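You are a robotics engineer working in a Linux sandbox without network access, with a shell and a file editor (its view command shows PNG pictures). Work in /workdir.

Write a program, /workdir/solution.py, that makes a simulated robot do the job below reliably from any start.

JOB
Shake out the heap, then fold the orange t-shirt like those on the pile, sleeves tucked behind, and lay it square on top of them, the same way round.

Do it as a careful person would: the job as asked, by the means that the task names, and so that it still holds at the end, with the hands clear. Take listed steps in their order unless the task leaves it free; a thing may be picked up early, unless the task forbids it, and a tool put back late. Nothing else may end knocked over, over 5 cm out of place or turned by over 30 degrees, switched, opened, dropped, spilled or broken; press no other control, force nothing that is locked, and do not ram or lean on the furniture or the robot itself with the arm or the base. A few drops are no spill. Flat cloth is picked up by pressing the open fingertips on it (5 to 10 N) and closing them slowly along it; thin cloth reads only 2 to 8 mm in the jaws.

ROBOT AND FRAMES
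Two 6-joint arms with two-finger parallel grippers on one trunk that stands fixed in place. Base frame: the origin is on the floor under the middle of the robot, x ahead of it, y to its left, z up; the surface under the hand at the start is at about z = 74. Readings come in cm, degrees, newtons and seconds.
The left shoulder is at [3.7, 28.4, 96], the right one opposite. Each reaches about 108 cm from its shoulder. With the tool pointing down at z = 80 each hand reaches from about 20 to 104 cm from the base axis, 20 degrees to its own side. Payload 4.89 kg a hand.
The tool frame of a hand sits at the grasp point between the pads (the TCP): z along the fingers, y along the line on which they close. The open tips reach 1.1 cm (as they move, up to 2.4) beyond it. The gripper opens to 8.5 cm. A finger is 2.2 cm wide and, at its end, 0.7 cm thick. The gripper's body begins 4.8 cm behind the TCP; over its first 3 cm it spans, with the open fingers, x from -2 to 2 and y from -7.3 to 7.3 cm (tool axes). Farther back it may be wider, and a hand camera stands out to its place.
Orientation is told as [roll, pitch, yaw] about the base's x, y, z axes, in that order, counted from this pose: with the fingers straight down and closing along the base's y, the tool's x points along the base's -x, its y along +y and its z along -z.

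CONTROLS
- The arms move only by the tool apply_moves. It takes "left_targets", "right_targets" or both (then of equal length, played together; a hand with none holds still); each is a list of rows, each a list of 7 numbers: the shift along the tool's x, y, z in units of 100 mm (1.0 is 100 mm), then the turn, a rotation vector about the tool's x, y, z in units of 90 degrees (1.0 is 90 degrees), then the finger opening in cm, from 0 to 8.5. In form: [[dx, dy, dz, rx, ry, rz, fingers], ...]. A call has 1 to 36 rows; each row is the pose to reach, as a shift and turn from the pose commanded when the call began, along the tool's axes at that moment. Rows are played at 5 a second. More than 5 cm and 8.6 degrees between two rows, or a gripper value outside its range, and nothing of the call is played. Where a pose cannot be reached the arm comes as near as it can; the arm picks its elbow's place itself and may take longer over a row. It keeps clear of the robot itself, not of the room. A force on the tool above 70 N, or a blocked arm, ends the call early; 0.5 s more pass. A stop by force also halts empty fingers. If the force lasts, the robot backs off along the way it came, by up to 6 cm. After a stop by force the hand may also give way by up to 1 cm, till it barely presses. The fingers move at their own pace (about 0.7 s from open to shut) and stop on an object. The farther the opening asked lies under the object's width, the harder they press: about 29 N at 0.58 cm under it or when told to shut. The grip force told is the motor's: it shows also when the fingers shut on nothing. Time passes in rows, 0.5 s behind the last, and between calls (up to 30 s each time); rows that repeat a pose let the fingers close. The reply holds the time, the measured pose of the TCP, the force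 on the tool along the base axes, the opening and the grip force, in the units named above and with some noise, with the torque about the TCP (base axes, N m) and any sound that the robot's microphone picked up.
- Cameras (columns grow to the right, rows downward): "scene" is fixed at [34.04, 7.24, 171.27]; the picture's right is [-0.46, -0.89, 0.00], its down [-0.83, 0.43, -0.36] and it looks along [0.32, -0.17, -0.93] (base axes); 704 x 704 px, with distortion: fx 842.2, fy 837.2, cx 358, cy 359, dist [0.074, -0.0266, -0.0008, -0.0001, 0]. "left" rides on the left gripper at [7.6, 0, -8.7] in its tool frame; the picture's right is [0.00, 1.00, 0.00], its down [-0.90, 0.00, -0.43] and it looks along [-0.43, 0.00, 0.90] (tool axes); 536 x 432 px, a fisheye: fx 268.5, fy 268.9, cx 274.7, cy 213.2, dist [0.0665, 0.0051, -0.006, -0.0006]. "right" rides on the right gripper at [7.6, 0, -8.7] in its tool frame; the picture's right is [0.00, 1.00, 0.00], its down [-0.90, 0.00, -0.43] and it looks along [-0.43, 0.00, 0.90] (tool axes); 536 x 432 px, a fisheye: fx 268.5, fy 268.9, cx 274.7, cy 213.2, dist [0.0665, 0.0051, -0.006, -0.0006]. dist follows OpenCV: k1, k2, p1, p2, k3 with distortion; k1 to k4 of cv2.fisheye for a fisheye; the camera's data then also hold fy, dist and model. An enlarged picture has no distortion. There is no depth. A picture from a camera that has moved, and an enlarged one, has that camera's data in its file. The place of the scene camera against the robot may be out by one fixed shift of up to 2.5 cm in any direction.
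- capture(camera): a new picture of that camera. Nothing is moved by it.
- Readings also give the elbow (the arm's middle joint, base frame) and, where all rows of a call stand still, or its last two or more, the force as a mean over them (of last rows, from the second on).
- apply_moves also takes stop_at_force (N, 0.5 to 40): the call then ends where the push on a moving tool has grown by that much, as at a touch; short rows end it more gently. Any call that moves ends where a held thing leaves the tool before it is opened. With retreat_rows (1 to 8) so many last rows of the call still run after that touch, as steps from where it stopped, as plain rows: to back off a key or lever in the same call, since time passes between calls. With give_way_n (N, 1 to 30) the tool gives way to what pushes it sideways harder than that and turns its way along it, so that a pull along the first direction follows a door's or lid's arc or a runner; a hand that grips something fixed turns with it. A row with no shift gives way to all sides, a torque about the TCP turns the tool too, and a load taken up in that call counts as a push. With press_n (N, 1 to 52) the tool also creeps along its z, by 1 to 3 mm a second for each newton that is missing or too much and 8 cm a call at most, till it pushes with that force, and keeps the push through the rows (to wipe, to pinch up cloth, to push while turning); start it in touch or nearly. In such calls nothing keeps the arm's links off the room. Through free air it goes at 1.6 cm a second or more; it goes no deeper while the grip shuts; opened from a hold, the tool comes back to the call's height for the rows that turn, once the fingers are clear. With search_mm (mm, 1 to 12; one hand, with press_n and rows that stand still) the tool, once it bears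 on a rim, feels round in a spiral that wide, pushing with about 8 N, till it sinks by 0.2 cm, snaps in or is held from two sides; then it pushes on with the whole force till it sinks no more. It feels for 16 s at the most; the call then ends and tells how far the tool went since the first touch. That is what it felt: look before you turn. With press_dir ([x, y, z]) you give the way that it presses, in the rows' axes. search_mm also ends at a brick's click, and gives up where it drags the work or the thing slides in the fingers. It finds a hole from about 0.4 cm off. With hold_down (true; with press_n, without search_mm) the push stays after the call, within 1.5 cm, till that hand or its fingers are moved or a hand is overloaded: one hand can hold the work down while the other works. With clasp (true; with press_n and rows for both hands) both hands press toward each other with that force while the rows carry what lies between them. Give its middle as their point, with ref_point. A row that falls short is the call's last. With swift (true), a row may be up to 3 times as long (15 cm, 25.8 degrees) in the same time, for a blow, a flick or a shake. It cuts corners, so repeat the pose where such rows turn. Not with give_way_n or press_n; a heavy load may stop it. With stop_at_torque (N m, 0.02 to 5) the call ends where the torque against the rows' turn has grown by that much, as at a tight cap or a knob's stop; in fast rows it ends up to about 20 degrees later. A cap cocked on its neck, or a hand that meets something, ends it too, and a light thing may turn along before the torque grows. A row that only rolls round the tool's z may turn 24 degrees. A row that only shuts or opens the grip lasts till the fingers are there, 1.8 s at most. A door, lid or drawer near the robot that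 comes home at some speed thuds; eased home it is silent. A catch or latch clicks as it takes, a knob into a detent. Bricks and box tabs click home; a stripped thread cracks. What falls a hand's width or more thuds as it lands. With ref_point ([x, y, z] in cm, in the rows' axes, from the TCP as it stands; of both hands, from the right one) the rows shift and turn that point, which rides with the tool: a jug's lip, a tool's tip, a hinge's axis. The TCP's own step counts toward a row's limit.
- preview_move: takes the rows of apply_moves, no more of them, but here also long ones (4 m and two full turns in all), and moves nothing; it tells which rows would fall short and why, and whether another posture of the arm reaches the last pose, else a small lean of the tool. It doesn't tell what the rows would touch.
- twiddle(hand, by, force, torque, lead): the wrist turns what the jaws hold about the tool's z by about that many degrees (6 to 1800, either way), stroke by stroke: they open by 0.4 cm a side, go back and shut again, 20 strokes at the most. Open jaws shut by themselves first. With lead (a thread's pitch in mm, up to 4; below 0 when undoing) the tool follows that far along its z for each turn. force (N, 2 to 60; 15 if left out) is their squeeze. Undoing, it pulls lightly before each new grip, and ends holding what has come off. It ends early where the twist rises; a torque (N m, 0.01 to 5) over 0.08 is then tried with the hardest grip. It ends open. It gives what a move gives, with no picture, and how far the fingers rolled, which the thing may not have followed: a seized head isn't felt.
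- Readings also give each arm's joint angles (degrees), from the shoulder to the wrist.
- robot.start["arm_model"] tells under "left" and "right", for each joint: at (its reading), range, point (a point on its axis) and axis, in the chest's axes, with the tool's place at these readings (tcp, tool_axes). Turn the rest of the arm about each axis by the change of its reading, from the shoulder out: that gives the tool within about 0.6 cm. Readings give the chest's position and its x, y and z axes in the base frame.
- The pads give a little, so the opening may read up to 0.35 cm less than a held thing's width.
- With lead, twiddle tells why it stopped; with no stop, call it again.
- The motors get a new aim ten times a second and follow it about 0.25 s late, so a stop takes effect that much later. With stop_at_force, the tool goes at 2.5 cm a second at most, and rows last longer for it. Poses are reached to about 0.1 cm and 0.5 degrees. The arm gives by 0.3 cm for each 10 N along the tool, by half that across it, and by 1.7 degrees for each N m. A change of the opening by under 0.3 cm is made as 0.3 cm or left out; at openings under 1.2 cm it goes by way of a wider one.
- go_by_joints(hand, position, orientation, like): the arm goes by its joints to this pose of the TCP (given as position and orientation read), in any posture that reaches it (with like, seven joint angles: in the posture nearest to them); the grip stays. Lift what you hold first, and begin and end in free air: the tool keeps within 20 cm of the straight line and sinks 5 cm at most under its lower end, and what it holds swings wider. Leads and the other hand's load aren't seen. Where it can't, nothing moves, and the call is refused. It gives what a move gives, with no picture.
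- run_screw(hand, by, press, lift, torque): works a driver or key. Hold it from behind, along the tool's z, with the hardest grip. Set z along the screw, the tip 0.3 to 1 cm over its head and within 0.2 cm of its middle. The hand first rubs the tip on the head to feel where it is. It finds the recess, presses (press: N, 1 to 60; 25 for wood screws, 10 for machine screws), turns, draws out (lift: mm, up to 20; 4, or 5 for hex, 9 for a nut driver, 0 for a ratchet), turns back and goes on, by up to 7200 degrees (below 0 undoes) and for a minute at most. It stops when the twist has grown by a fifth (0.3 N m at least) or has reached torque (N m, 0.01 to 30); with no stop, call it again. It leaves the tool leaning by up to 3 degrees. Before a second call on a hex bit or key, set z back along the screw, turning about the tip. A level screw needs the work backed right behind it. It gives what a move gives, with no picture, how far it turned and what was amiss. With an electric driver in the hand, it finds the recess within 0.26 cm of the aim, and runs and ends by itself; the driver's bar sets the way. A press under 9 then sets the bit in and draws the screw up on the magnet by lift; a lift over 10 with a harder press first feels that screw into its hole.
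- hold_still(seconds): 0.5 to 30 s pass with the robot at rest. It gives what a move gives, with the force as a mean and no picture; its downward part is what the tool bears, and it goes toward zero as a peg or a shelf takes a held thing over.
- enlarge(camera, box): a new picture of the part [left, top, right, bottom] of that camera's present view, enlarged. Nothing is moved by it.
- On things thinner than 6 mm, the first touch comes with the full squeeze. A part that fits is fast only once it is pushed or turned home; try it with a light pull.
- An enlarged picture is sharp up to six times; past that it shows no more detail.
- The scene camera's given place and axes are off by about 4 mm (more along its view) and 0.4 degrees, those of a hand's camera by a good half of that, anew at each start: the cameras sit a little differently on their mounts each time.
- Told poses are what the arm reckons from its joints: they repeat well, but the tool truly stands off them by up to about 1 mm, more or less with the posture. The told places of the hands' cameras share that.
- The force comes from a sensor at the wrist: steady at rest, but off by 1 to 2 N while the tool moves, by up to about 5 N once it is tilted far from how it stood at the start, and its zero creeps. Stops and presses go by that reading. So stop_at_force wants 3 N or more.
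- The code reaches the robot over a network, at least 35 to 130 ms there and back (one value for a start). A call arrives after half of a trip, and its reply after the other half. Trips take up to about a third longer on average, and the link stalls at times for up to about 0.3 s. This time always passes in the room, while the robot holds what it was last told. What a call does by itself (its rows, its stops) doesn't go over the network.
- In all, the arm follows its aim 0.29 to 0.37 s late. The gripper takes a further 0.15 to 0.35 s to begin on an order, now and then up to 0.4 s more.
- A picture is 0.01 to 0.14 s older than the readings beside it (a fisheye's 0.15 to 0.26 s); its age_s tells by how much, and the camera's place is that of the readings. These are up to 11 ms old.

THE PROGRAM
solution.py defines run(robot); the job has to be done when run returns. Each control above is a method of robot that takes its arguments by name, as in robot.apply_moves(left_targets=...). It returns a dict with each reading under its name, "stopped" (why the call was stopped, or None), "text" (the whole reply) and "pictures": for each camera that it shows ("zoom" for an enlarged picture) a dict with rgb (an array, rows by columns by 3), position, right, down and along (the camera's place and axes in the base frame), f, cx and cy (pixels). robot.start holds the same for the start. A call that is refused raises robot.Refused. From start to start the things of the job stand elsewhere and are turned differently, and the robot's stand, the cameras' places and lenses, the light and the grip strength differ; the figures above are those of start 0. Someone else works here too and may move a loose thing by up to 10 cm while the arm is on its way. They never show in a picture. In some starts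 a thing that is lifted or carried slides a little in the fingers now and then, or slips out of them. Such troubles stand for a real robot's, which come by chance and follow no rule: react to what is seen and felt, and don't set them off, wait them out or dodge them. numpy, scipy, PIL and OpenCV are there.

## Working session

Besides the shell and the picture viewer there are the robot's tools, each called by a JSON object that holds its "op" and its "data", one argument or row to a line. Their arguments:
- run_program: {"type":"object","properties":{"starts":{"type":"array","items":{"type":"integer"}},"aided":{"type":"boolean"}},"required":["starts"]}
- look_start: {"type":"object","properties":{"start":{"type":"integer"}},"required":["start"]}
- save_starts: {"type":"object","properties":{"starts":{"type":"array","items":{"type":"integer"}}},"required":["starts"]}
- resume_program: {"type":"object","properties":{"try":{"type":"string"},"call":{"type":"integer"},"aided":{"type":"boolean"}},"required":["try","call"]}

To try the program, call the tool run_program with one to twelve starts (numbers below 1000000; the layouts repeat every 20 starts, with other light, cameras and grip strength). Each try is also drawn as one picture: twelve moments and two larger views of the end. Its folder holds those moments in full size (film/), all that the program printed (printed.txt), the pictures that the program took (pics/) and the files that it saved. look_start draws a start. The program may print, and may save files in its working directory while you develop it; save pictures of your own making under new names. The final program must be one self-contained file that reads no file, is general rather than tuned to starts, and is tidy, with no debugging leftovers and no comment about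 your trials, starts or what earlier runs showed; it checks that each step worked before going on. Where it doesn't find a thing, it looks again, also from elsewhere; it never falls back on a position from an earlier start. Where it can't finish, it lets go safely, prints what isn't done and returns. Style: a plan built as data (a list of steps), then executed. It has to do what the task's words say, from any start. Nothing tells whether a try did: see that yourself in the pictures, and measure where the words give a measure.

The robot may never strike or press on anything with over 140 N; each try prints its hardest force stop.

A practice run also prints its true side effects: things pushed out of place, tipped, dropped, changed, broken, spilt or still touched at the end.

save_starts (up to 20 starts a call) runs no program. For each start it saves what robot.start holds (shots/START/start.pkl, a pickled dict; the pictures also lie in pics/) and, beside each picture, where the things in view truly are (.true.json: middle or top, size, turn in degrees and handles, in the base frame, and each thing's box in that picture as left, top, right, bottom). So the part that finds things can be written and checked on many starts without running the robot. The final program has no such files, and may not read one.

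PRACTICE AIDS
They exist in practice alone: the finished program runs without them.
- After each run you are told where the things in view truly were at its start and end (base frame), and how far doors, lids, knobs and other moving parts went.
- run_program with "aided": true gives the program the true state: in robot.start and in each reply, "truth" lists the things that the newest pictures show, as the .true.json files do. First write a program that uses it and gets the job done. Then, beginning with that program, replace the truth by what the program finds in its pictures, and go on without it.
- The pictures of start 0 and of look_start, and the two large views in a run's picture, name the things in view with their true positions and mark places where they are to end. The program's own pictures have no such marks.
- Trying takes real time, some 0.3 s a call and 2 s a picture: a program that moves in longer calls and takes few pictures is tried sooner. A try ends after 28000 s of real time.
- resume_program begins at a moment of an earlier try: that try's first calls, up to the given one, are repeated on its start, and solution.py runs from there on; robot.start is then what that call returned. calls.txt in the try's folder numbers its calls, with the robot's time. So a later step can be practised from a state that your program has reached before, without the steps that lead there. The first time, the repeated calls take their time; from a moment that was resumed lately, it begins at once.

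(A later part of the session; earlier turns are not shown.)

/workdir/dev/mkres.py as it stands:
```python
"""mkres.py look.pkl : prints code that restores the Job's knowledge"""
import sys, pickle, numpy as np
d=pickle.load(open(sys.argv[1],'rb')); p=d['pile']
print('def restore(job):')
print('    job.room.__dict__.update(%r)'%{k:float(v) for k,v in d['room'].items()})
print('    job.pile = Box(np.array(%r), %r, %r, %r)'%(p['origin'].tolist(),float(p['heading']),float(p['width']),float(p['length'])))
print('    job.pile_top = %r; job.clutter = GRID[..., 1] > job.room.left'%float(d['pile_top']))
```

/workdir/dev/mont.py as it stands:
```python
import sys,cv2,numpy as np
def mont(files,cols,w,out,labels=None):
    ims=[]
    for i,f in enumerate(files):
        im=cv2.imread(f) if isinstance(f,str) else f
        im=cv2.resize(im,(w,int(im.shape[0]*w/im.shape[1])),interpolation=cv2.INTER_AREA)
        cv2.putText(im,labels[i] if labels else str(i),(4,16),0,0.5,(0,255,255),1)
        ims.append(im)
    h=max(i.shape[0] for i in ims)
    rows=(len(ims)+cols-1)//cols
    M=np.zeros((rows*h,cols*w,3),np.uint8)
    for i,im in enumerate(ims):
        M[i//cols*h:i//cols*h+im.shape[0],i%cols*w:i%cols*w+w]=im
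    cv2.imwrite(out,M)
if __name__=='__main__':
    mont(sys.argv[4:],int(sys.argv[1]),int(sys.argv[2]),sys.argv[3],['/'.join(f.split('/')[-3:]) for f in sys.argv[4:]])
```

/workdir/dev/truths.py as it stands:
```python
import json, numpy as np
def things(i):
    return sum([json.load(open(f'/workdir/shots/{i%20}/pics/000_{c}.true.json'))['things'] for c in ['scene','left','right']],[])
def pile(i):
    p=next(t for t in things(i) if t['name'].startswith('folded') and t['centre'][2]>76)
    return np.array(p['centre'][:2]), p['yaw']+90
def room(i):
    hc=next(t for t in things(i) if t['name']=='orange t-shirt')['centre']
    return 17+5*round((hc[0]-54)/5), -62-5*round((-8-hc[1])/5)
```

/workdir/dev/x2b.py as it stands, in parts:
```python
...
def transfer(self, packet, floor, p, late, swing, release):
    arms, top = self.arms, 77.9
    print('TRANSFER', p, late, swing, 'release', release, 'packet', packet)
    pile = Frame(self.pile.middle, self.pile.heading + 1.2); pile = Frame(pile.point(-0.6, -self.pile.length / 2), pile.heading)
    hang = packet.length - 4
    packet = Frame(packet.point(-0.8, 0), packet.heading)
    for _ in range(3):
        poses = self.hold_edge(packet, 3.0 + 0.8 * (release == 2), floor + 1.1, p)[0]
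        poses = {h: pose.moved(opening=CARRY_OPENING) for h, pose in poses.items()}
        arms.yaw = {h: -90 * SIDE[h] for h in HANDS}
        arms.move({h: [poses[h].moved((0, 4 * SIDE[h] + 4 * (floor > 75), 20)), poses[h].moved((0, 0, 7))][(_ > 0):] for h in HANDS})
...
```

{"op": "run_program", "data": {
  "starts": [20,1,23,6,7,8,10,11,14,15,24,38],
  "aided": true
}}

```text
start 20: the program ran to its end; ended at 342 s after 151 calls; force stops 0; side effects: none; picture: runs/017_start20/film.png
truly, at the start (base frame, cm): orange t-shirt middle [58.2, -6.7, 78.4], its own corners (two of the hem, then the upper outer ends) [[48.8, -7.5, 74.4], [59.2, -4.9, 74.2], [50.2, -19.3, 75.2], [51.3, -0.8, 74.1]], the middle of its top edge [69.1, -9.9, 74.5], 12% lying open; folded orange t-shirt middle [50.4, -45.7, 76.9], turned -88.0 degrees; folded orange t-shirt middle [52.0, -45.1, 74.9], turned -90.0 degrees
truly, at the end (base frame, cm): orange t-shirt middle [46.3, -47.3, 79.5], its own corners (two of the hem, then the upper outer ends) [[57.8, -45.3, 79.5], [57.8, -50.0, 78.1], [53.2, -53.4, 78.5], [52.4, -42.0, 78.0]], the middle of its top edge [65.0, -50.0, 80.2], 28% lying open

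start 1: the program ran to its end; ended at 332 s after 153 calls; force stops 0; side effects: none; picture: runs/017_start1/film.png
truly, at the start (base frame, cm): orange t-shirt middle [53.2, -11.7, 78.4], its own corners (two of the hem, then the upper outer ends) [[43.8, -12.5, 74.4], [54.2, -9.9, 74.2], [45.2, -24.3, 75.2], [46.3, -5.8, 74.1]], the middle of its top edge [64.1, -14.9, 74.5], 12% lying open; folded orange t-shirt middle [46.0, -46.1, 76.9], turned -95.0 degrees; folded orange t-shirt middle [47.7, -46.4, 74.9], turned -98.0 degrees; white shirt tub middle [81.9, -49.8, 78.2], turned -90.0 degrees
truly, at the end (base frame, cm): orange t-shirt middle [41.7, -43.2, 78.7], its own corners (two of the hem, then the upper outer ends) [[51.8, -35.3, 78.4], [61.0, -46.6, 78.2], [49.7, -60.3, 77.6], [49.5, -29.9, 74.7]], the middle of its top edge [54.9, -47.9, 80.0], 30% lying open

start 23: the program ran to its end; ended at 408 s after 186 calls; force stops 0; side effects: none; picture: runs/017_start23/film.png
truly, at the start (base frame, cm): orange t-shirt middle [63.2, -6.7, 78.4], its own corners (two of the hem, then the upper outer ends) [[53.8, -7.6, 74.4], [64.2, -4.9, 74.2], [55.1, -19.3, 75.2], [56.3, -0.8, 74.1]], the middle of its top edge [74.1, -9.9, 74.5], 12% lying open; folded orange t-shirt middle [57.7, -40.3, 76.9], turned -87.0 degrees; folded orange t-shirt middle [59.2, -39.6, 74.9], turned -90.0 degrees
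truly, at the end (base frame, cm): orange t-shirt middle [56.4, -40.3, 79.3], its own corners (two of the hem, then the upper outer ends) [[65.5, -36.4, 78.1], [66.7, -42.0, 79.9], [71.9, -47.2, 78.0], [61.7, -35.1, 78.1]], the middle of its top edge [74.3, -37.9, 78.1], 28% lying open

start 6: the program ran to its end; ended at 342 s after 155 calls; force stops 0; side effects: none; picture: runs/017_start6/film.png
truly, at the start (base frame, cm): orange t-shirt middle [59.8, -13.8, 79.4], its own corners (two of the hem, then the upper outer ends) [[68.0, -17.7, 74.2], [65.5, -15.9, 74.2], [68.6, -8.9, 76.6], [67.5, -9.7, 74.1]], the middle of its top edge [56.8, -12.8, 82.7], 10% lying open; folded orange t-shirt middle [45.6, -45.0, 76.9], turned -92.0 degrees; folded orange t-shirt middle [47.3, -44.9, 74.9], turned -95.0 degrees
truly, at the end (base frame, cm): orange t-shirt middle [43.3, -45.3, 79.5], its own corners (two of the hem, then the upper outer ends) [[51.1, -44.7, 78.1], [50.1, -46.6, 78.7], [51.5, -49.2, 78.0], [49.7, -40.7, 78.0]], the middle of its top edge [61.7, -45.7, 78.4], 30% lying open

start 7: the program ran to its end; ended at 394 s after 232 calls; force stops 0; side effects: none; picture: runs/017_start7/film.png
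truly, at the start (base frame, cm): orange t-shirt middle [53.2, -14.2, 79.4], its own corners (two of the hem, then the upper outer ends) [[45.0, -10.2, 74.2], [47.5, -12.0, 74.2], [44.4, -19.0, 76.6], [45.5, -18.3, 74.1]], the middle of its top edge [56.2, -15.1, 82.7], 10% lying open; folded orange t-shirt middle [41.3, -49.3, 76.9], turned -93.0 degrees; folded orange t-shirt middle [43.0, -49.3, 74.9], turned -95.0 degrees; white shirt tub middle [79.2, -49.5, 78.2], turned -88.0 degrees
truly, at the end (base frame, cm): orange t-shirt middle [35.4, -48.6, 79.5], its own corners (two of the hem, then the upper outer ends) [[42.9, -50.3, 78.1], [39.2, -56.1, 78.5], [41.0, -54.2, 78.3], [44.9, -42.7, 78.5]], the middle of its top edge [53.3, -47.9, 78.1], 29% lying open; folded orange t-shirt middle [38.1, -48.9, 76.9], turned -92.0 degrees; folded orange t-shirt middle [39.8, -48.9, 74.9], turned -95.0 degrees

start 8: the program ran to its end; ended at 317 s after 142 calls; force stops 0; side effects: none; picture: runs/017_start8/film.png
truly, at the start (base frame, cm): orange t-shirt middle [54.8, -16.3, 78.4], its own corners (two of the hem, then the upper outer ends) [[64.2, -15.4, 74.4], [53.8, -18.1, 74.2], [62.9, -3.7, 75.2], [61.7, -22.2, 74.1]], the middle of its top edge [43.9, -13.1, 74.5], 12% lying open; white shirt tub middle [81.4, -49.0, 78.2], turned -100.0 degrees; folded orange t-shirt middle [42.0, -43.7, 76.9], turned -95.0 degrees; folded orange t-shirt middle [43.6, -44.0, 74.9], turned -97.0 degrees
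truly, at the end (base frame, cm): orange t-shirt middle [37.5, -42.8, 78.7], its own corners (two of the hem, then the upper outer ends) [[54.4, -32.5, 78.7], [47.8, -53.2, 78.2], [44.4, -60.3, 75.4], [52.0, -26.1, 74.9]], the middle of its top edge [52.6, -44.0, 78.1], 32% lying open

start 10: the program ran to its end; ended at 362 s after 164 calls; force stops 0; side effects: none; picture: runs/017_start10/film.png
truly, at the start (base frame, cm): orange t-shirt middle [54.8, -8.8, 79.4], its own corners (two of the hem, then the upper outer ends) [[63.0, -12.8, 74.2], [60.5, -11.0, 74.2], [63.6, -4.0, 76.6], [62.5, -4.7, 74.1]], the middle of its top edge [51.8, -7.8, 82.7], 10% lying open; folded orange t-shirt middle [44.0, -40.5, 76.9], turned -87.0 degrees; folded orange t-shirt middle [45.5, -39.8, 74.9], turned -90.0 degrees; white shirt tub middle [82.0, -44.0, 78.2], turned -77.0 degrees
truly, at the end (base frame, cm): orange t-shirt middle [39.0, -40.2, 79.1], its own corners (two of the hem, then the upper outer ends) [[41.2, -35.9, 78.1], [42.5, -44.2, 78.2], [55.1, -54.4, 75.3], [51.7, -25.8, 77.9]], the middle of its top edge [57.1, -37.6, 78.5], 31% lying open

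start 11: the program ran to its end; ended at 556 s after 252 calls; force stops 0; side effects: team tee is still touched; picture: runs/017_start11/film.png
truly, at the start (base frame, cm): orange t-shirt middle [59.8, -13.8, 79.4], its own corners (two of the hem, then the upper outer ends) [[68.0, -17.7, 74.2], [65.5, -15.9, 74.2], [68.6, -8.9, 76.6], [67.5, -9.7, 74.1]], the middle of its top edge [56.8, -12.8, 82.7], 10% lying open; folded orange t-shirt middle [44.7, -44.8, 76.9], turned -88.0 degrees; folded orange t-shirt middle [46.5, -44.3, 74.9], turned -91.0 degrees; white shirt tub middle [86.6, -49.7, 78.2], turned -89.0 degrees
truly, at the end (base frame, cm): orange t-shirt middle [88.0, 25.6, 113.0], its own corners (two of the hem, then the upper outer ends) [[86.7, 24.8, 153.9], [84.5, 20.5, 123.5], [94.4, 25.2, 86.1], [83.6, 29.9, 101.0]], the middle of its top edge [83.0, 21.1, 84.5], 7% lying open

start 14: the program ran to its end; ended at 348 s after 154 calls; force stops 0; side effects: none; picture: runs/017_start14/film.png
truly, at the start (base frame, cm): orange t-shirt middle [53.2, -9.2, 79.4], its own corners (two of the hem, then the upper outer ends) [[45.0, -5.2, 74.2], [47.5, -7.0, 74.2], [44.4, -14.0, 76.6], [45.5, -13.3, 74.1]], the middle of its top edge [56.2, -10.1, 82.7], 10% lying open; folded orange t-shirt middle [41.9, -42.1, 76.9], turned -88.0 degrees; folded orange t-shirt middle [43.6, -41.5, 74.9], turned -91.0 degrees; white shirt tub middle [84.0, -41.6, 78.2], turned -86.0 degrees
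truly, at the end (base frame, cm): orange t-shirt middle [37.5, -42.9, 79.6], its own corners (two of the hem, then the upper outer ends) [[41.8, -44.9, 78.1], [48.0, -49.8, 78.5], [46.2, -44.0, 78.5], [42.6, -40.1, 78.0]], the middle of its top edge [55.0, -39.8, 78.1], 26% lying open

start 15: the program ran to its end; ended at 332 s after 151 calls; force stops 0; side effects: none; picture: runs/017_start15/film.png
truly, at the start (base frame, cm): orange t-shirt middle [59.8, -13.8, 79.4], its own corners (two of the hem, then the upper outer ends) [[68.0, -17.8, 74.2], [65.5, -16.0, 74.2], [68.6, -9.0, 76.6], [67.5, -9.7, 74.1]], the middle of its top edge [56.8, -12.8, 82.7], 10% lying open; folded orange t-shirt middle [49.3, -45.6, 76.9], turned -93.0 degrees; folded orange t-shirt middle [51.0, -45.7, 74.9], turned -96.0 degrees; white shirt tub middle [88.3, -47.9, 78.2], turned -91.0 degrees
truly, at the end (base frame, cm): orange t-shirt middle [48.2, -46.3, 79.4], its own corners (two of the hem, then the upper outer ends) [[63.2, -33.5, 79.1], [58.5, -58.2, 78.1], [58.5, -63.3, 75.1], [57.3, -33.6, 78.1]], the middle of its top edge [61.1, -48.4, 80.1], 28% lying open

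start 24: the program ran to its end; ended at 349 s after 151 calls; force stops 0; side effects: none; picture: runs/017_start24/film.png
truly, at the start (base frame, cm): orange t-shirt middle [64.8, -23.8, 79.4], its own corners (two of the hem, then the upper outer ends) [[73.0, -27.7, 74.2], [70.5, -25.9, 74.2], [73.6, -18.9, 76.6], [72.5, -19.7, 74.1]], the middle of its top edge [61.8, -22.8, 82.7], 10% lying open; folded orange t-shirt middle [51.7, -54.5, 76.9], turned -93.0 degrees; folded orange t-shirt middle [53.4, -54.7, 74.9], turned -96.0 degrees
truly, at the end (base frame, cm): orange t-shirt middle [48.1, -54.2, 78.9], its own corners (two of the hem, then the upper outer ends) [[58.8, -49.6, 78.1], [56.0, -63.2, 78.9], [59.0, -70.0, 76.3], [57.6, -40.9, 77.6]], the middle of its top edge [62.0, -55.7, 78.3], 29% lying open

start 38: the program ran to its end; ended at 290 s after 129 calls; force stops 0; side effects: none; picture: runs/017_start38/film.png
truly, at the start (base frame, cm): orange t-shirt middle [64.9, -21.2, 78.4], its own corners (two of the hem, then the upper outer ends) [[74.2, -20.4, 74.4], [63.8, -23.1, 74.2], [72.9, -8.7, 75.2], [71.7, -27.2, 74.1]], the middle of its top edge [53.9, -18.1, 74.5], 12% lying open; folded orange t-shirt middle [53.3, -51.6, 76.9], turned -99.0 degrees; folded orange t-shirt middle [54.8, -51.5, 74.9], turned -102.0 degrees
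truly, at the end (base frame, cm): orange t-shirt middle [49.4, -49.5, 79.4], its own corners (two of the hem, then the upper outer ends) [[56.1, -50.2, 78.1], [59.3, -54.7, 78.5], [59.0, -56.8, 78.0], [62.0, -42.9, 78.0]], the middle of its top edge [66.5, -53.1, 78.1], 30% lying open
```

```bash
cd /workdir; for s in 1 6 7 8 10 11 14 15 20 23 24 38; do echo == $s $(grep -E 'Could|FLAW|TURN|Not done|While|TRANSFER|REPINCH|^START' runs/017_start$s/printed.txt | sed 's/packet Box.*//; s/TRANSFER/| T/' | cut -c1-110 | head -22); done; python3 /tmp/w/fin.py 6 300 /tmp/w/a.png 'runs/017_*/look*final.pkl'
```

```text
== 1 | T 6.0 0 0 release 1 START 1.5 | T 6.0 0 7 release 2 REPINCH 7.2 START 1.5 | T 7.5 3 0 release 0 REPINCH 8.7 REPINCH 9.899999999999999 START 1.5
== 6 TURN ROUND | T 7.5 3 0 release 0 START 1.5
== 7 TURN ROUND FLAW the right side is not folded straight | T 7.3 0 0 release 1 START 1.5 Could not transfer stopped in row 6 (left hand): the arm was blocked (arm near the other arm); the commanded p Could not lay it square on the pile: the arms cannot follow their way While letting go: the arms cannot follow their way While letting go: the arms cannot follow their way While letting go: stopped in row 4 (left hand): the arm was blocked (arm near the other arm); the commanded po Could not shake out the heap: the arms cannot follow their way While letting go: stopped in row 5 (left hand): the arm was blocked (arm near the other arm); the commanded po While letting go: the arms cannot follow their way While letting go: the arms cannot follow their way Not done: shake out the heap; open the shirt until its hem is free; lay it flat and face up; fold the lower ha
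== 8 | T 5.0 0 7 release 2 START 1.5 | T 7.5 3 0 release 0 START 1.5 | T 6.0 0 7 release 1 START 1.5
== 10 TURN ROUND | T 6.0 0 0 release 0 START 1.5 | T 7.3 0 7 release 1 START 1.5
== 11 TURN ROUND Could not lay it flat and face up: the shirt does not lie flat and face up Could not lay it flat and face up: the shirt slipped out of the fingers While letting go: the arms cannot follow their way While letting go: the arms cannot follow their way While letting go: the arms cannot follow their way Not done: lay it flat and face up; fold the lower half behind; tuck the left side and sleeve behind; tuck the
== 14 TURN ROUND | T 7.5 3 0 release 2 START 1.5 | T 7.3 0 7 release 0 START 1.5
== 15 TURN ROUND | T 7.3 0 0 release 0 START 1.5 | T 6.0 0 0 release 1 START 1.5 | T 6.0 0 7 release 2 START 1.5
== 20 TURN ROUND TURN ROUND | T 6.0 0 7 release 0 START 1.5 | T 7.5 3 0 release 1 START 1.5
== 23 Could not lay it flat and face up: the shirt does not lie flat and face up | T 5.0 0 7 release 2 START 1.5
== 24 TURN ROUND | T 6.0 0 7 release 1 START -1.5 | T 7.3 0 7 release 2 START 0.5 | T 6.0 0 7 release 0 START -1.5
== 38 | T 6.0 0 7 release 2 START -2.5 | T 5.0 0 7 release 0 START -2.5 | T 7.3 0 7 release 1 START -0.5
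```

View /tmp/w/a.png

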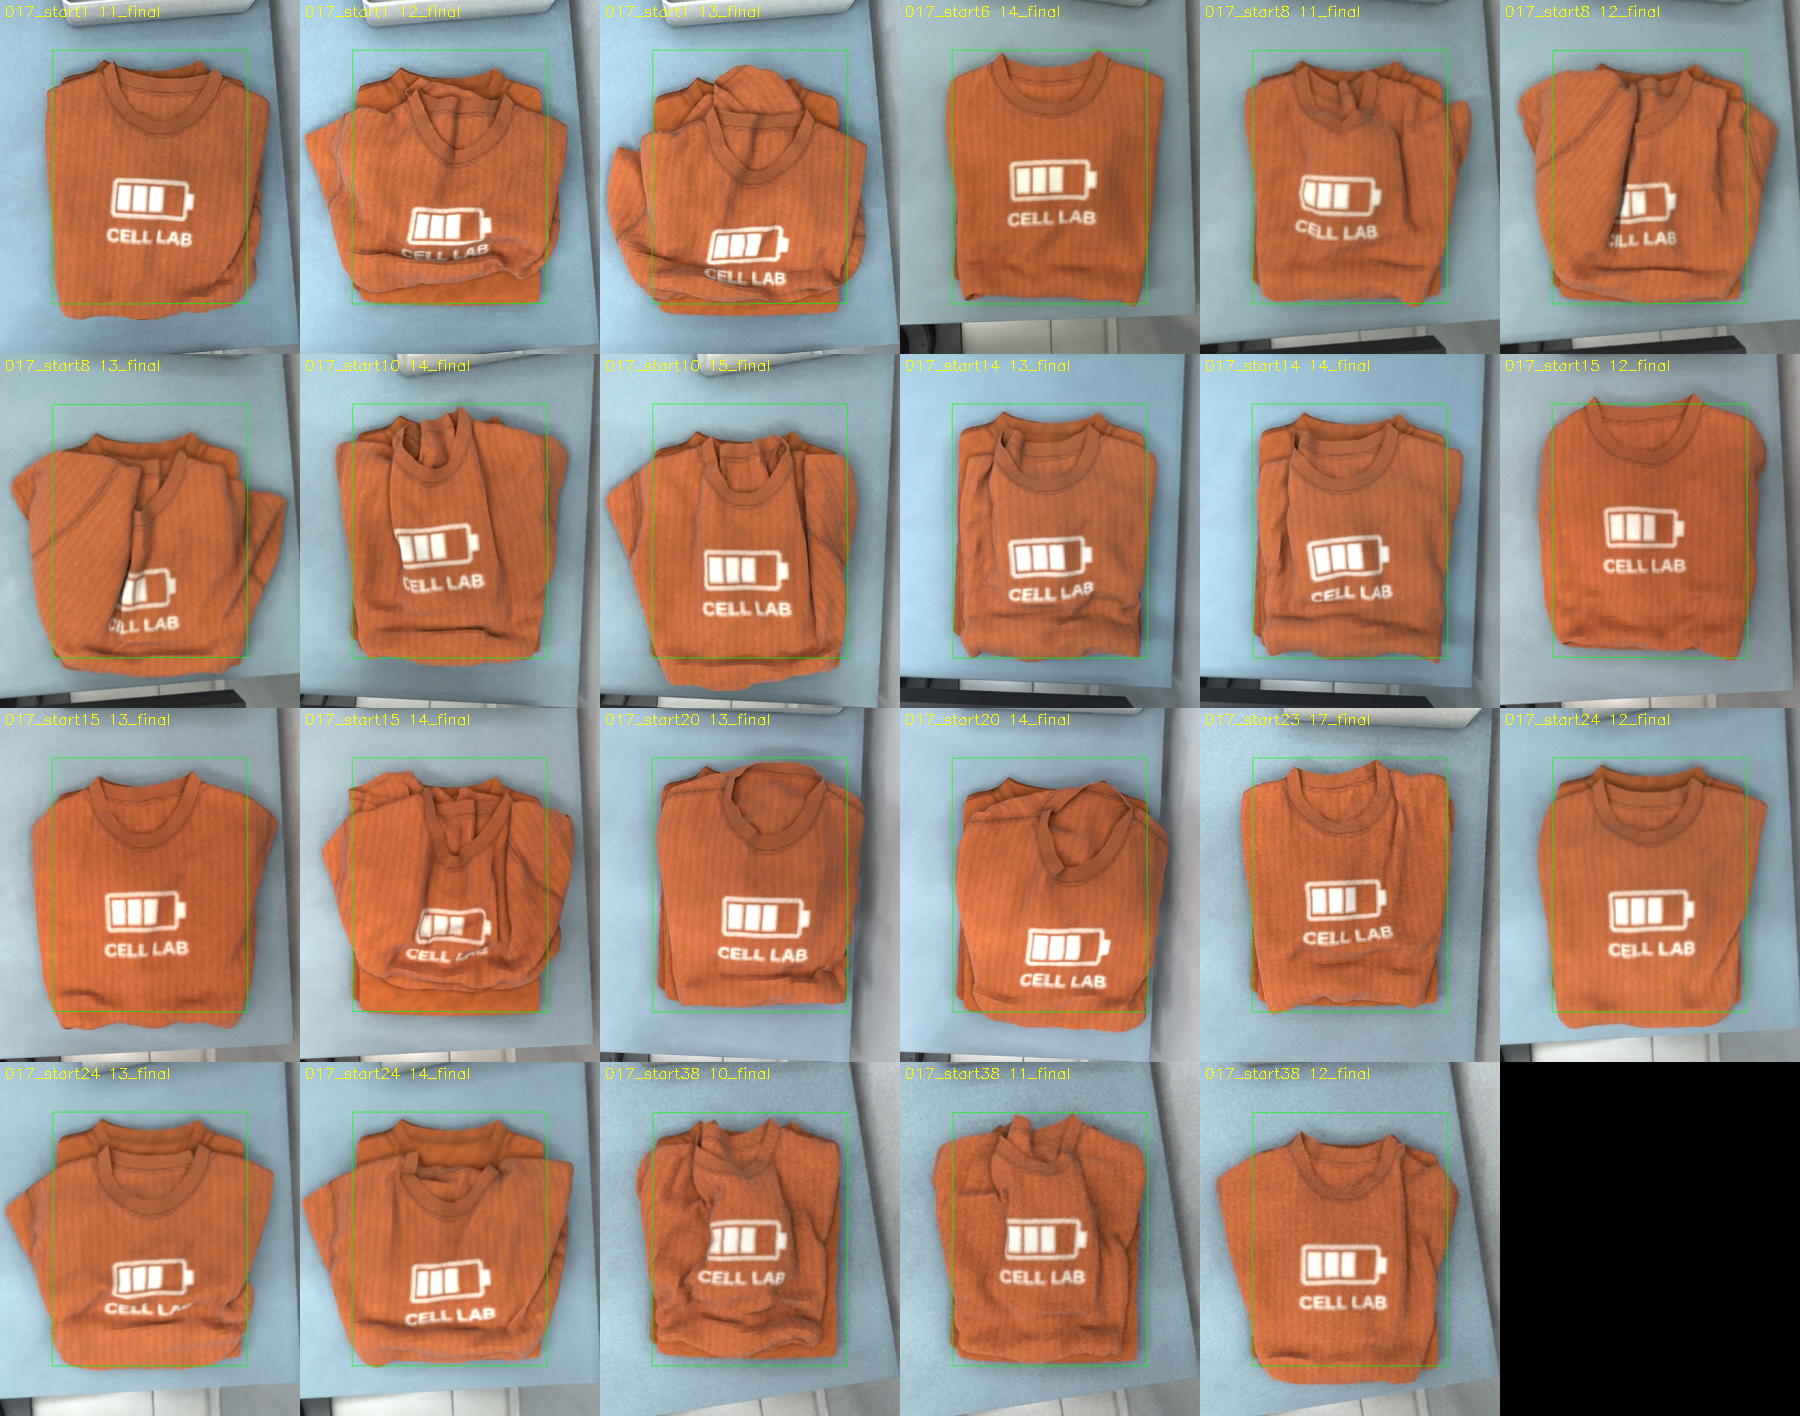

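```bash
cd /workdir; ls; ls dev dev/src; wc -l dev/src/*.py dev/*.py; cat dev/build.sh dev/bx.sh
```

```text
__pycache__
dev
pics
runs
shots
solution.py
start0
dev:
build.sh
bx.sh
core.py
e1.py
e2.py
e3.py
e4.py
e5.py
e6.py
e7.py
fake.py
hooks.py
hooks2.py
kin.py
lib0.py
lib1.py
m.png
m2.png
m_left.png
m_right.png
m_scene.png
main.py
mkres.py
mont.py
piles.py
src
truths.py
var.py
vis.py
x1.py
x2.py
x2b.py

dev/src:
a_base.py
b_arms.py
c_vision.py
d_job.py
   102 dev/src/a_base.py
   169 dev/src/b_arms.py
   168 dev/src/c_vision.py
   427 dev/src/d_job.py
   250 dev/core.py
     8 dev/e1.py
    48 dev/e2.py
   151 dev/e3.py
   172 dev/e4.py
   158 dev/e5.py
   158 dev/e6.py
   159 dev/e7.py
    52 dev/fake.py
    29 dev/hooks.py
    58 dev/hooks2.py
    39 dev/kin.py
    64 dev/lib0.py
    39 dev/lib1.py
   866 dev/main.py
     7 dev/mkres.py
    16 dev/mont.py
     4 dev/piles.py
     9 dev/truths.py
     4 dev/var.py
    32 dev/vis.py
    21 dev/x1.py
    70 dev/x2.py
    66 dev/x2b.py
  3346 total
cd /workdir; cat dev/src/[a-d]_*.py > dev/main.py
if [ "$1" = final ]; then cp dev/main.py solution.py; else cat dev/main.py dev/var.py dev/hooks2.py > solution.py; fi
cd /workdir; cat dev/src/[a-d]_*.py > dev/main.py
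( cat dev/main.py; [ -n "$2" ] && python3 dev/mkres.py $2; cat dev/$1.py dev/hooks2.py ) > solution.py; python3 -m py_compile solution.py
```

```bash
cd /workdir; cat dev/src/a_base.py dev/src/b_arms.py
```

```text
"""Shake out the heaped t-shirt, fold it like those on the pile and lay it square on top of them.

The shirt is folded face up. For each fold both hands pinch it on the fold line, lift it until the part
beyond the line hangs behind the rest, and lay it down again on that part.
Lengths are in cm and angles in degrees, in the robot's base frame.
"""
import re
from dataclasses import dataclass
from typing import Callable

import cv2
import numpy as np
from scipy import ndimage
from scipy.optimize import least_squares
from scipy.spatial.transform import Rotation

HANDS = ("left", "right")
SIDE = {"left": 1, "right": -1}
OTHER = {"left": "right", "right": "left"}
TOOL_DOWN = np.diag([-1.0, 1.0, -1.0])
WIDE_OPEN = 8.5
EMPTY_JAWS = 0.1
TABLE_TOP = 74.0


class Setback(Exception):
    """A step did not have its effect."""


# ---------------------------------------------------------------- geometry

def norm(v):
    return np.linalg.norm(v, axis=-1)


def unit(v):
    return np.asarray(v) / (norm(v)[..., None] + 1e-9)


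def bearing(v):
    return float(np.degrees(np.arctan2(v[1], v[0])))


def toward(angle):
    return np.array([np.cos(np.radians(angle)), np.sin(np.radians(angle))])


def wrap(angle, period=360.0):
    return (angle + period / 2) % period - period / 2


def at(xy, z):
    return np.array([xy[0], xy[1], z], float)


@dataclass
class Frame:
    """Level axes on a shirt: 'up' runs along the heading, from hem to collar, and 'across' to the left of it."""
    origin: np.ndarray
    heading: float

    @property
    def axes(self):
        return np.array([toward(self.heading + 90), toward(self.heading)])

    def point(self, across, up):
        return self.origin + np.stack([across, up], -1) @ self.axes

    def local(self, points):
        return (points - self.origin) @ self.axes.T


@dataclass
class Box(Frame):
    """A folded shirt; the origin is the middle of its folded edge."""
    width: float
    length: float

    @property
    def middle(self):
        return self.point(0, self.length / 2)

    @property
    def corners(self):
        return self.point(np.array([1, -1, -1, 1]) * self.width / 2, np.array([0, 0, 1, 1]) * self.length)

    def beyond(self, points):
        """How far these points lie outside the box."""
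        half = np.array([self.width, self.length]) / 2
        return (np.abs(self.local(points) - (0, half[1])) - half).max(-1)


@dataclass
class Room:
    """The table's edges (x), the wall behind the pile (y), and the free stretch (y) between pile and clutter."""
    near: float = 15.0
    far: float = 110.0
    wall: float = -90.0
    right: float = -60.0
    left: float = 60.0


# ---------------------------------------------------------------- arms

def tip_length(opening):
    """How far the fingertips reach beyond the TCP at this opening."""
    return 2.4 - 5.715 * (1 - np.sqrt(1 - ((opening / 2 - 0.55) / 5.715) ** 2))


def tool_axes(yaw, leans):
    """Axes of a tool turned by yaw, then leaned (degrees along base x, y) away from straight down."""
    turns = Rotation.from_rotvec(np.c_[leans[:, 1], -leans[:, 0], np.zeros(len(leans))], degrees=True)
    return (turns * Rotation.from_euler("z", yaw, degrees=True)).as_matrix() @ TOOL_DOWN


@dataclass
class Pose:
    """Place of the fingertips, tool axes and finger opening."""
    tip: np.ndarray
    axes: np.ndarray
    opening: float

    @property
    def tcp(self):
        return self.tip - tip_length(self.opening) * self.axes[:, 2]

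    def moved(self, shift=(0, 0, 0), opening=None):
        return Pose(self.tip + shift, self.axes, self.opening if opening is None else opening)

    def turn_to(self, other):
        return Rotation.from_matrix(self.axes.T @ other.axes).as_rotvec(degrees=True)

    def part_way(self, other, share):
        axes = self.axes @ Rotation.from_rotvec(share * self.turn_to(other), degrees=True).as_matrix()
        opening = float(np.clip(self.opening + share * (other.opening - self.opening), 0, WIDE_OPEN))
        return Pose(self.tcp + share * (other.tcp - self.tcp) + tip_length(opening) * axes[:, 2], axes, opening)

    def row_to(self, other):
        shift = self.axes.T @ (other.tcp - self.tcp)
        return [*(shift / 10).tolist(), *(self.turn_to(other) / 90).tolist(), float(other.opening)]


class Arms:
    """Both arms, moved by fingertip poses."""
    SIDE_OFFSET, WRIST_LINK, HAND_LENGTH = 13.4, 10.0, 26.5
    FOLDED, EASY, STRETCHED = 20.0, 78.5, 81.2
    LEANS = np.array([(x, y) for x in range(-100, 101, 4) for y in range(-100, 101, 4) if np.hypot(x, y) <= 100])

    def __init__(self, robot, room):
        self.robot, self.room, self.state = robot, room, robot.start
        self.base = {h: np.add(robot.start["chest position"], (6, 42 * SIDE[h], 0)) for h in HANDS}
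        self.grip = {h: min(self.state[h + "_opening"], WIDE_OPEN) for h in HANDS}
        self.yaw = {h: self.state[h + "_orientation"][2] for h in HANDS}

    def pose(self, hand):
        axes = Rotation.from_euler("xyz", self.state[hand + "_orientation"], degrees=True).as_matrix() @ TOOL_DOWN
        return Pose(self.state[hand + "_position"] + tip_length(self.grip[hand]) * axes[:, 2], axes, self.grip[hand])

    def holds(self, hand):
        return self.grip[hand] == 0 and self.state[hand + "_opening"] > EMPTY_JAWS

    def wrist(self, hand, tip, axes):
        """For each of the tool axes: the wrist's centre, the forearm's end, and the arm plane's normal."""
        centre = tip - self.HAND_LENGTH * axes[:, :, 2]
        out = centre[:, :2] - self.base[hand][:2]
        azimuth = np.arctan2(out[:, 1], out[:, 0]) + SIDE[hand] * np.arcsin(np.minimum(self.SIDE_OFFSET / norm(out), 1))
        normal = np.c_[-np.sin(azimuth), np.cos(azimuth), np.zeros(len(axes))]
        link = self.WRIST_LINK * unit(np.cross(axes[:, :, 2], normal))
        return centre, centre - link + SIDE[hand] * self.SIDE_OFFSET * normal, normal

    def strain(self, hand, tip, axes):
        """By how much each of the tool axes is out of reach or too near a wall or the table."""
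        centre, forearm, normal = self.wrist(hand, tip, axes)
        stretch = norm(forearm - self.base[hand])
        excess = [stretch - self.STRETCHED, 0.05 * (stretch - self.EASY), self.FOLDED - stretch,
                  24 - norm((centre - self.base[hand])[:, :2]),
                  30 * (np.abs((normal * axes[:, :, 2]).sum(1)) - 0.87)]
        bodies = [(forearm, 7.0), (centre, 7.0), (tip + axes @ (7.6, 0, -11.5), 3.5),
                  (tip + axes @ (0, 5, -7.5), 4.0), (tip + axes @ (0, -5, -7.5), 4.0)]
        for point, radius in bodies:
            excess += [point[:, 0] + radius - self.room.far, self.room.wall + radius - point[:, 1],
                       TABLE_TOP + radius - point[:, 2]]
        return np.maximum(excess, 0).sum(0)

    def azimuth(self, hand, tip):
        return bearing(self.wrist(hand, tip, TOOL_DOWN[None])[2][0]) - 90

    def reach(self, hand, tip, yaw=None, opening=None, lean=(0, 0)):
        """A pose with the fingertips there, leaning off the wished lean no more than reach and walls demand."""
        tip = np.asarray(tip, float)
        azimuth = self.azimuth(hand, tip)
        self.yaw[hand] = np.clip(self.yaw[hand] if yaw is None else yaw, azimuth - 150, azimuth + 150)
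        axes = tool_axes(self.yaw[hand], self.LEANS)
        best = np.argmin(norm(self.LEANS - lean) + 100 * self.strain(hand, tip, axes))
        return Pose(tip, axes[best], self.grip[hand] if opening is None else opening)

    def line(self, hand, start, end, count, lean=(0, 0)):
        return [self.reach(hand, tip, lean=lean) for tip in np.linspace(start, end, count + 1)[1:]]

    def over(self, hand, tip, closing, opening, slack=0.0, turn_after=0.0):
        """Yaw and pose that set both fingertips level about this point, to close along that bearing."""
        easiest = self.azimuth(hand, tip) - turn_after / 2
        options = []
        for twist in np.linspace(-slack, slack, 7):
            yaw = easiest + wrap(closing + twist - 90 - easiest, 180)
            leans = np.arange(-48, 49, 4)[:, None] * toward(yaw)
            axes = tool_axes(yaw, leans)
            cost = norm(leans) + 100 * self.strain(hand, tip, axes) + 0.5 * abs(twist)
            options.append((cost.min(), yaw, Pose(tip, axes[cost.argmin()], opening)))
        return min(options, key=lambda option: option[0])[1:]

    def swing(self, goal, yaws, opening=None, rise=0.0):
        """Ways that take both hands to these points, turning about their middle so that they stay apart."""
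        def describe(tips):
            across = tips["left"] - tips["right"]
            return np.r_[(tips["left"] + tips["right"]) / 2, wrap(bearing(across) - 90), norm(across[:2]), across[2]]

        start = {h: self.pose(h).moved((0, 0, rise)) for h in HANDS}
        first, last, first_yaws = describe({h: start[h].tip for h in HANDS}), describe(goal), dict(self.yaw)
        count = int(max(abs(last[3] - first[3]) / 25, norm(last[:3] - first[:3]) / 45)) + 1
        ways = {h: [start[h]] if rise else [] for h in HANDS}
        for share in np.arange(1, count + 1) / count:
            now = first + share * (last - first)
            across = at(now[4] * toward(now[3] + 90), now[5])
            for h in HANDS:
                yaw = first_yaws[h] + share * (yaws[h] - first_yaws[h])
                ways[h].append(self.reach(h, now[:3] + SIDE[h] * across / 2, yaw, opening))
        return ways

    def play(self, rows, **options):
        """Play equally long lists of poses, one pose a row. Returns how many rows were used up."""
        targets = {h + "_targets": [self.pose(h).row_to(pose) for pose in poses] for h, poses in rows.items()}
        held = [h for h, poses in rows.items() if self.holds(h) and poses[-1].opening == 0]
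        try:
            self.state = self.robot.apply_moves(**targets, **options)
        except self.robot.Refused as refusal:
            raise Setback(f"a move was refused: {refusal}")
        ended = re.search(r"\brow (\d+)", self.state["text"])
        played = min(int(ended[1]) if ended else 36, *map(len, rows.values()))
        self.grip.update({h: poses[played - 1].opening for h, poses in rows.items()})
        if self.state["stopped"] and "stop_at_force" not in options:
            raise Setback(self.state["stopped"])
        if not all(map(self.holds, held)):
            raise Setback("the shirt slipped out of the fingers")
        return played

    def rows(self, ways, step):
        """The hands' ways cut into rows, in step with each other."""
        here = {h: self.pose(h) for h in ways}
        rows = {h: [] for h in ways}
        for k in range(max(map(len, ways.values()))):
            goal = {h: way[min(k, len(way) - 1)] for h, way in ways.items()}
            count = 1 + int(max(max(norm(goal[h].tcp - here[h].tcp) / step, norm(here[h].turn_to(goal[h])) / 8.2)
                                for h in ways))
            for h in ways:
                rows[h] += [here[h].part_way(goal[h], (i + 1) / count) for i in range(count)]
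            here = goal
        return rows

    def move(self, ways, step=4.8, settle=0, **options):
        """Take the hands through their lists of poses; after a row that falls short they go on with the next."""
        ways = {h: way + way[-1:] * settle for h, way in ways.items()}
        for _ in range(14):
            rows = self.rows(ways, step)
            played = self.play({h: poses[:36] for h, poses in rows.items()}, **options)
            ways = {h: poses[played:] for h, poses in rows.items()}
            if self.state["stopped"] or not any(ways.values()):
                return
        raise Setback("the arms cannot follow their way")
```

```bash
cd /workdir; cat dev/src/c_vision.py
```

```text
# ---------------------------------------------------------------- seeing

CELL = 0.25
GRID = np.stack(np.meshgrid(np.arange(8, 115, CELL), np.arange(-90, 80, CELL), indexing="ij"), -1)

# The left half of a t-shirt's outline as (across, up), from the back of the neck; HEM from the middle of the hem.
HALF_BODY = 23.4
COLLAR = [(0, -0.3), (4, 0), (7.3, 1.3), (8.6, -0.5), (12, -1.9)]
SHOULDER = [(12, -1.9), (20, -5)]
HEM = [[(0, 0), (HALF_BODY - 2, 0)], [(HALF_BODY, 2), (HALF_BODY, 16)]]


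def project(picture, points):
    """Pixels at which a picture shows these points."""
    rays = np.asarray(points, float) - picture["position"]
    x, y, z = (rays @ picture[axis] for axis in ("right", "down", "along"))
    if picture.get("model") == "fisheye":
        radius = np.hypot(x, y) + 1e-9
        angle = np.minimum(np.arctan2(radius, z), 1.4)
        scale = angle * np.polyval([*picture["dist"][::-1], 1], angle ** 2) / radius
    else:
        scale = 1 / np.maximum(z, 1e-3)
    return np.stack([picture["f"] * x * scale + picture["cx"],
                     picture.get("fy", picture["f"]) * y * scale + picture["cy"]], -1)


def top_view(picture, height, grid=GRID):
    """The picture laid onto a level plane, one pixel per cell; black where it shows nothing."""
    pixels = project(picture, np.dstack([grid, np.full(grid.shape[:2], height)])).astype(np.float32)
    view = cv2.remap(picture["rgb"], pixels[..., 0], pixels[..., 1], cv2.INTER_LINEAR, borderMode=cv2.BORDER_REPLICATE)
    rows, columns = picture["rgb"].shape[:2]
    view[((pixels < 0) | (pixels > (columns - 1, rows - 1))).any(-1)] = 0
    return view


def warmth(view):
    """Red over blue, whatever the brightness."""
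    view = cv2.GaussianBlur(view.astype(np.float32), (0, 0), 0.7)
    return (view[..., 0] - view[..., 2]) / (view.sum(-1) + 20)


def is_orange(view):
    return warmth(view) > 0.14


def grown(mask, by):
    """A mask grown (or, below zero, shrunk) by so many cm."""
    if by < 0:
        return ~grown(~mask, -by)
    return cv2.distanceTransform((~mask).astype(np.uint8), cv2.DIST_L2, 5) <= by / CELL


def area(mask):
    return mask.sum() * CELL ** 2


def patches(mask, smallest):
    """The connected parts of a mask that have at least this area, the largest first."""
    labels, _ = ndimage.label(mask)
    sizes = np.bincount(labels.ravel())[1:] * CELL ** 2
    return [labels == i + 1 for i in np.argsort(-sizes) if sizes[i] >= smallest]


def table_edges(views):
    """The x of the table's near and far edge: where its blue tint begins and ends."""
    rise = 0
    for view in views:
        plain = ~grown(is_orange(view) | (view.sum(-1) == 0), 2) & (np.abs(GRID[..., 1]) < 40)
        rise = rise + (np.clip(ndimage.gaussian_filter(warmth(view), 2, order=(1, 0)), -0.01, 0.01) * plain).sum(1)
    xs = GRID[:, 0, 0]
    return xs[np.argmin(rise * (xs < 50))], xs[np.argmax(rise * (xs > 70))]


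def things_on_table(view, room):
    """Cells of the table whose colour is not the table's own."""
    tint = warmth(view)
    table = (GRID[..., 0] > room.near + 3) & (GRID[..., 0] < room.far - 12) & ~grown(view.sum(-1) == 0, 1)
    return table & (np.abs(tint - np.median(tint[table])) > 0.06)


def surface_height(first, second, box):
    """The height of the level plane on which two pictures agree best inside this box."""
    grid = box.point(*np.meshgrid(np.arange(-10, 10, CELL), np.arange(4, box.length - 4, CELL)))
    heights = np.arange(TABLE_TOP, TABLE_TOP + 16, 0.2)
    scores = [np.corrcoef(*(warmth(top_view(p, z, grid)).ravel() for p in (first, second)))[0, 1] for z in heights]
    return heights[np.argmax(np.nan_to_num(scores))]


class Outline:
    """A garment as seen from above."""

    def __init__(self, cloth):
        self.mask = ndimage.binary_fill_holes(cloth)
        self.points = GRID[self.mask]
        self.middle = self.points.mean(0)
        self.area = area(self.mask)
        self.lettering = GRID[self.mask & ~cloth]
        outside, inside = (cv2.distanceTransform(m.astype(np.uint8), cv2.DIST_L2, 5) for m in (~self.mask, self.mask))
        self.distance = ndimage.gaussian_filter((outside - inside).astype(float) * CELL, 1)

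    def gap(self, points):
        """How far these points lie outside the outline (below zero: inside)."""
        return ndimage.map_coordinates(self.distance, ((points - GRID[0, 0]) / CELL).T, order=1, mode="nearest")

    def farthest_from(self, point):
        return self.points[np.argmax(norm(self.points - point))]

    def outermost(self, direction):
        return self.points[np.argmax(self.points @ direction)]

    def corner(self, near, inset=2.0):
        """Where to pinch the corner near this point, and the bearing in which the corner points."""
        tip = self.points[np.argmin(norm(self.points - near))]
        out = unit(tip - self.points[norm(self.points - tip) < 6].mean(0))
        return tip - inset * out, bearing(out)

    def fit(self, lines, guess):
        """The frame in which these lines and their mirror images lie best on the outline, and their mean gap."""
        half = np.concatenate([np.linspace(a, b, int(2 * norm(np.subtract(a, b))), endpoint=False)
                               for line in lines for a, b in zip(line, line[1:])])
        shape = np.r_[half, half * (-1, 1)]

        def shifted(by):
            return Frame(guess.origin + by[:2], guess.heading + by[2])

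        best = least_squares(lambda by: self.gap(shifted(by).point(*shape.T)), np.zeros(3), loss="soft_l1", f_scale=0.4)
        return shifted(best.x), np.abs(best.fun).mean()

    def hem(self):
        """The frame of the hem, if it lies straight with both its corners free."""
        hull = cv2.approxPolyDP(cv2.convexHull(self.points.astype(np.float32)), 1.5, True)[:, 0].astype(float)
        fits = [self.fit(HEM, Frame((a + b) / 2, bearing(a - b) - 90)) for a in hull for b in hull
                if abs(norm(a - b) - 2 * HALF_BODY) < 9 and (self.middle - a) @ toward(bearing(a - b) - 90) > 12]
        frame, gap = min(fits, key=lambda fit: fit[1], default=(None, np.inf))
        return frame if gap < 1.0 else None

    def shows_print(self, frame, within=HALF_BODY):
        """Whether the chest print lies on top, with its middle no farther than this from the frame's midline."""
        return len(self.lettering) * CELL ** 2 > 12 and abs(np.median(frame.local(self.lettering)[:, 0])) < within

    def extents(self, frame, axis, places):
        """Least and greatest coordinate along one axis of the frame, at these places along the other."""
        local = frame.local(self.points)
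        cuts = [local[np.abs(local[:, 1 - axis] - place) < 0.4, axis] for place in places]
        return np.array([(cut.min(), cut.max()) if len(cut) else (0, 0) for cut in cuts]) + (-CELL / 3, CELL / 3)

    def box(self):
        """The rectangle of a folded shirt that lies with its collar away from the robot."""
        frame = Frame(self.middle, wrap(cv2.minAreaRect(self.points.astype(np.float32))[2], 90))
        places = np.arange(-12, 11)
        for _ in range(2):
            sides = self.extents(frame, 0, places)
            slope, offset = np.polyfit(places, sides.mean(1), 1)
            frame = Frame(frame.point(offset, 0), frame.heading + np.degrees(np.arctan(slope)))
        ends = self.extents(frame, 1, np.arange(-10, 11))
        fold = np.median(ends[:, 0])
        return Box(frame.point(0, fold), frame.heading, np.median(np.diff(sides)), ends[:, 1].max() - fold)


def folded_shirts(view):
    """The boxes of the orange rectangles in a top view."""
    orange = ndimage.binary_fill_holes(is_orange(view))
    outlines = [Outline(grown(core, 7) & orange) for core in patches(grown(orange, -5), 200)]
    boxes = [(outline.box(), outline) for outline in outlines]
    return [box for box, outline in boxes if abs(outline.area / (box.width * box.length) - 0.95) < 0.06
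            and box.beyond(outline.points).max() < 3]
```

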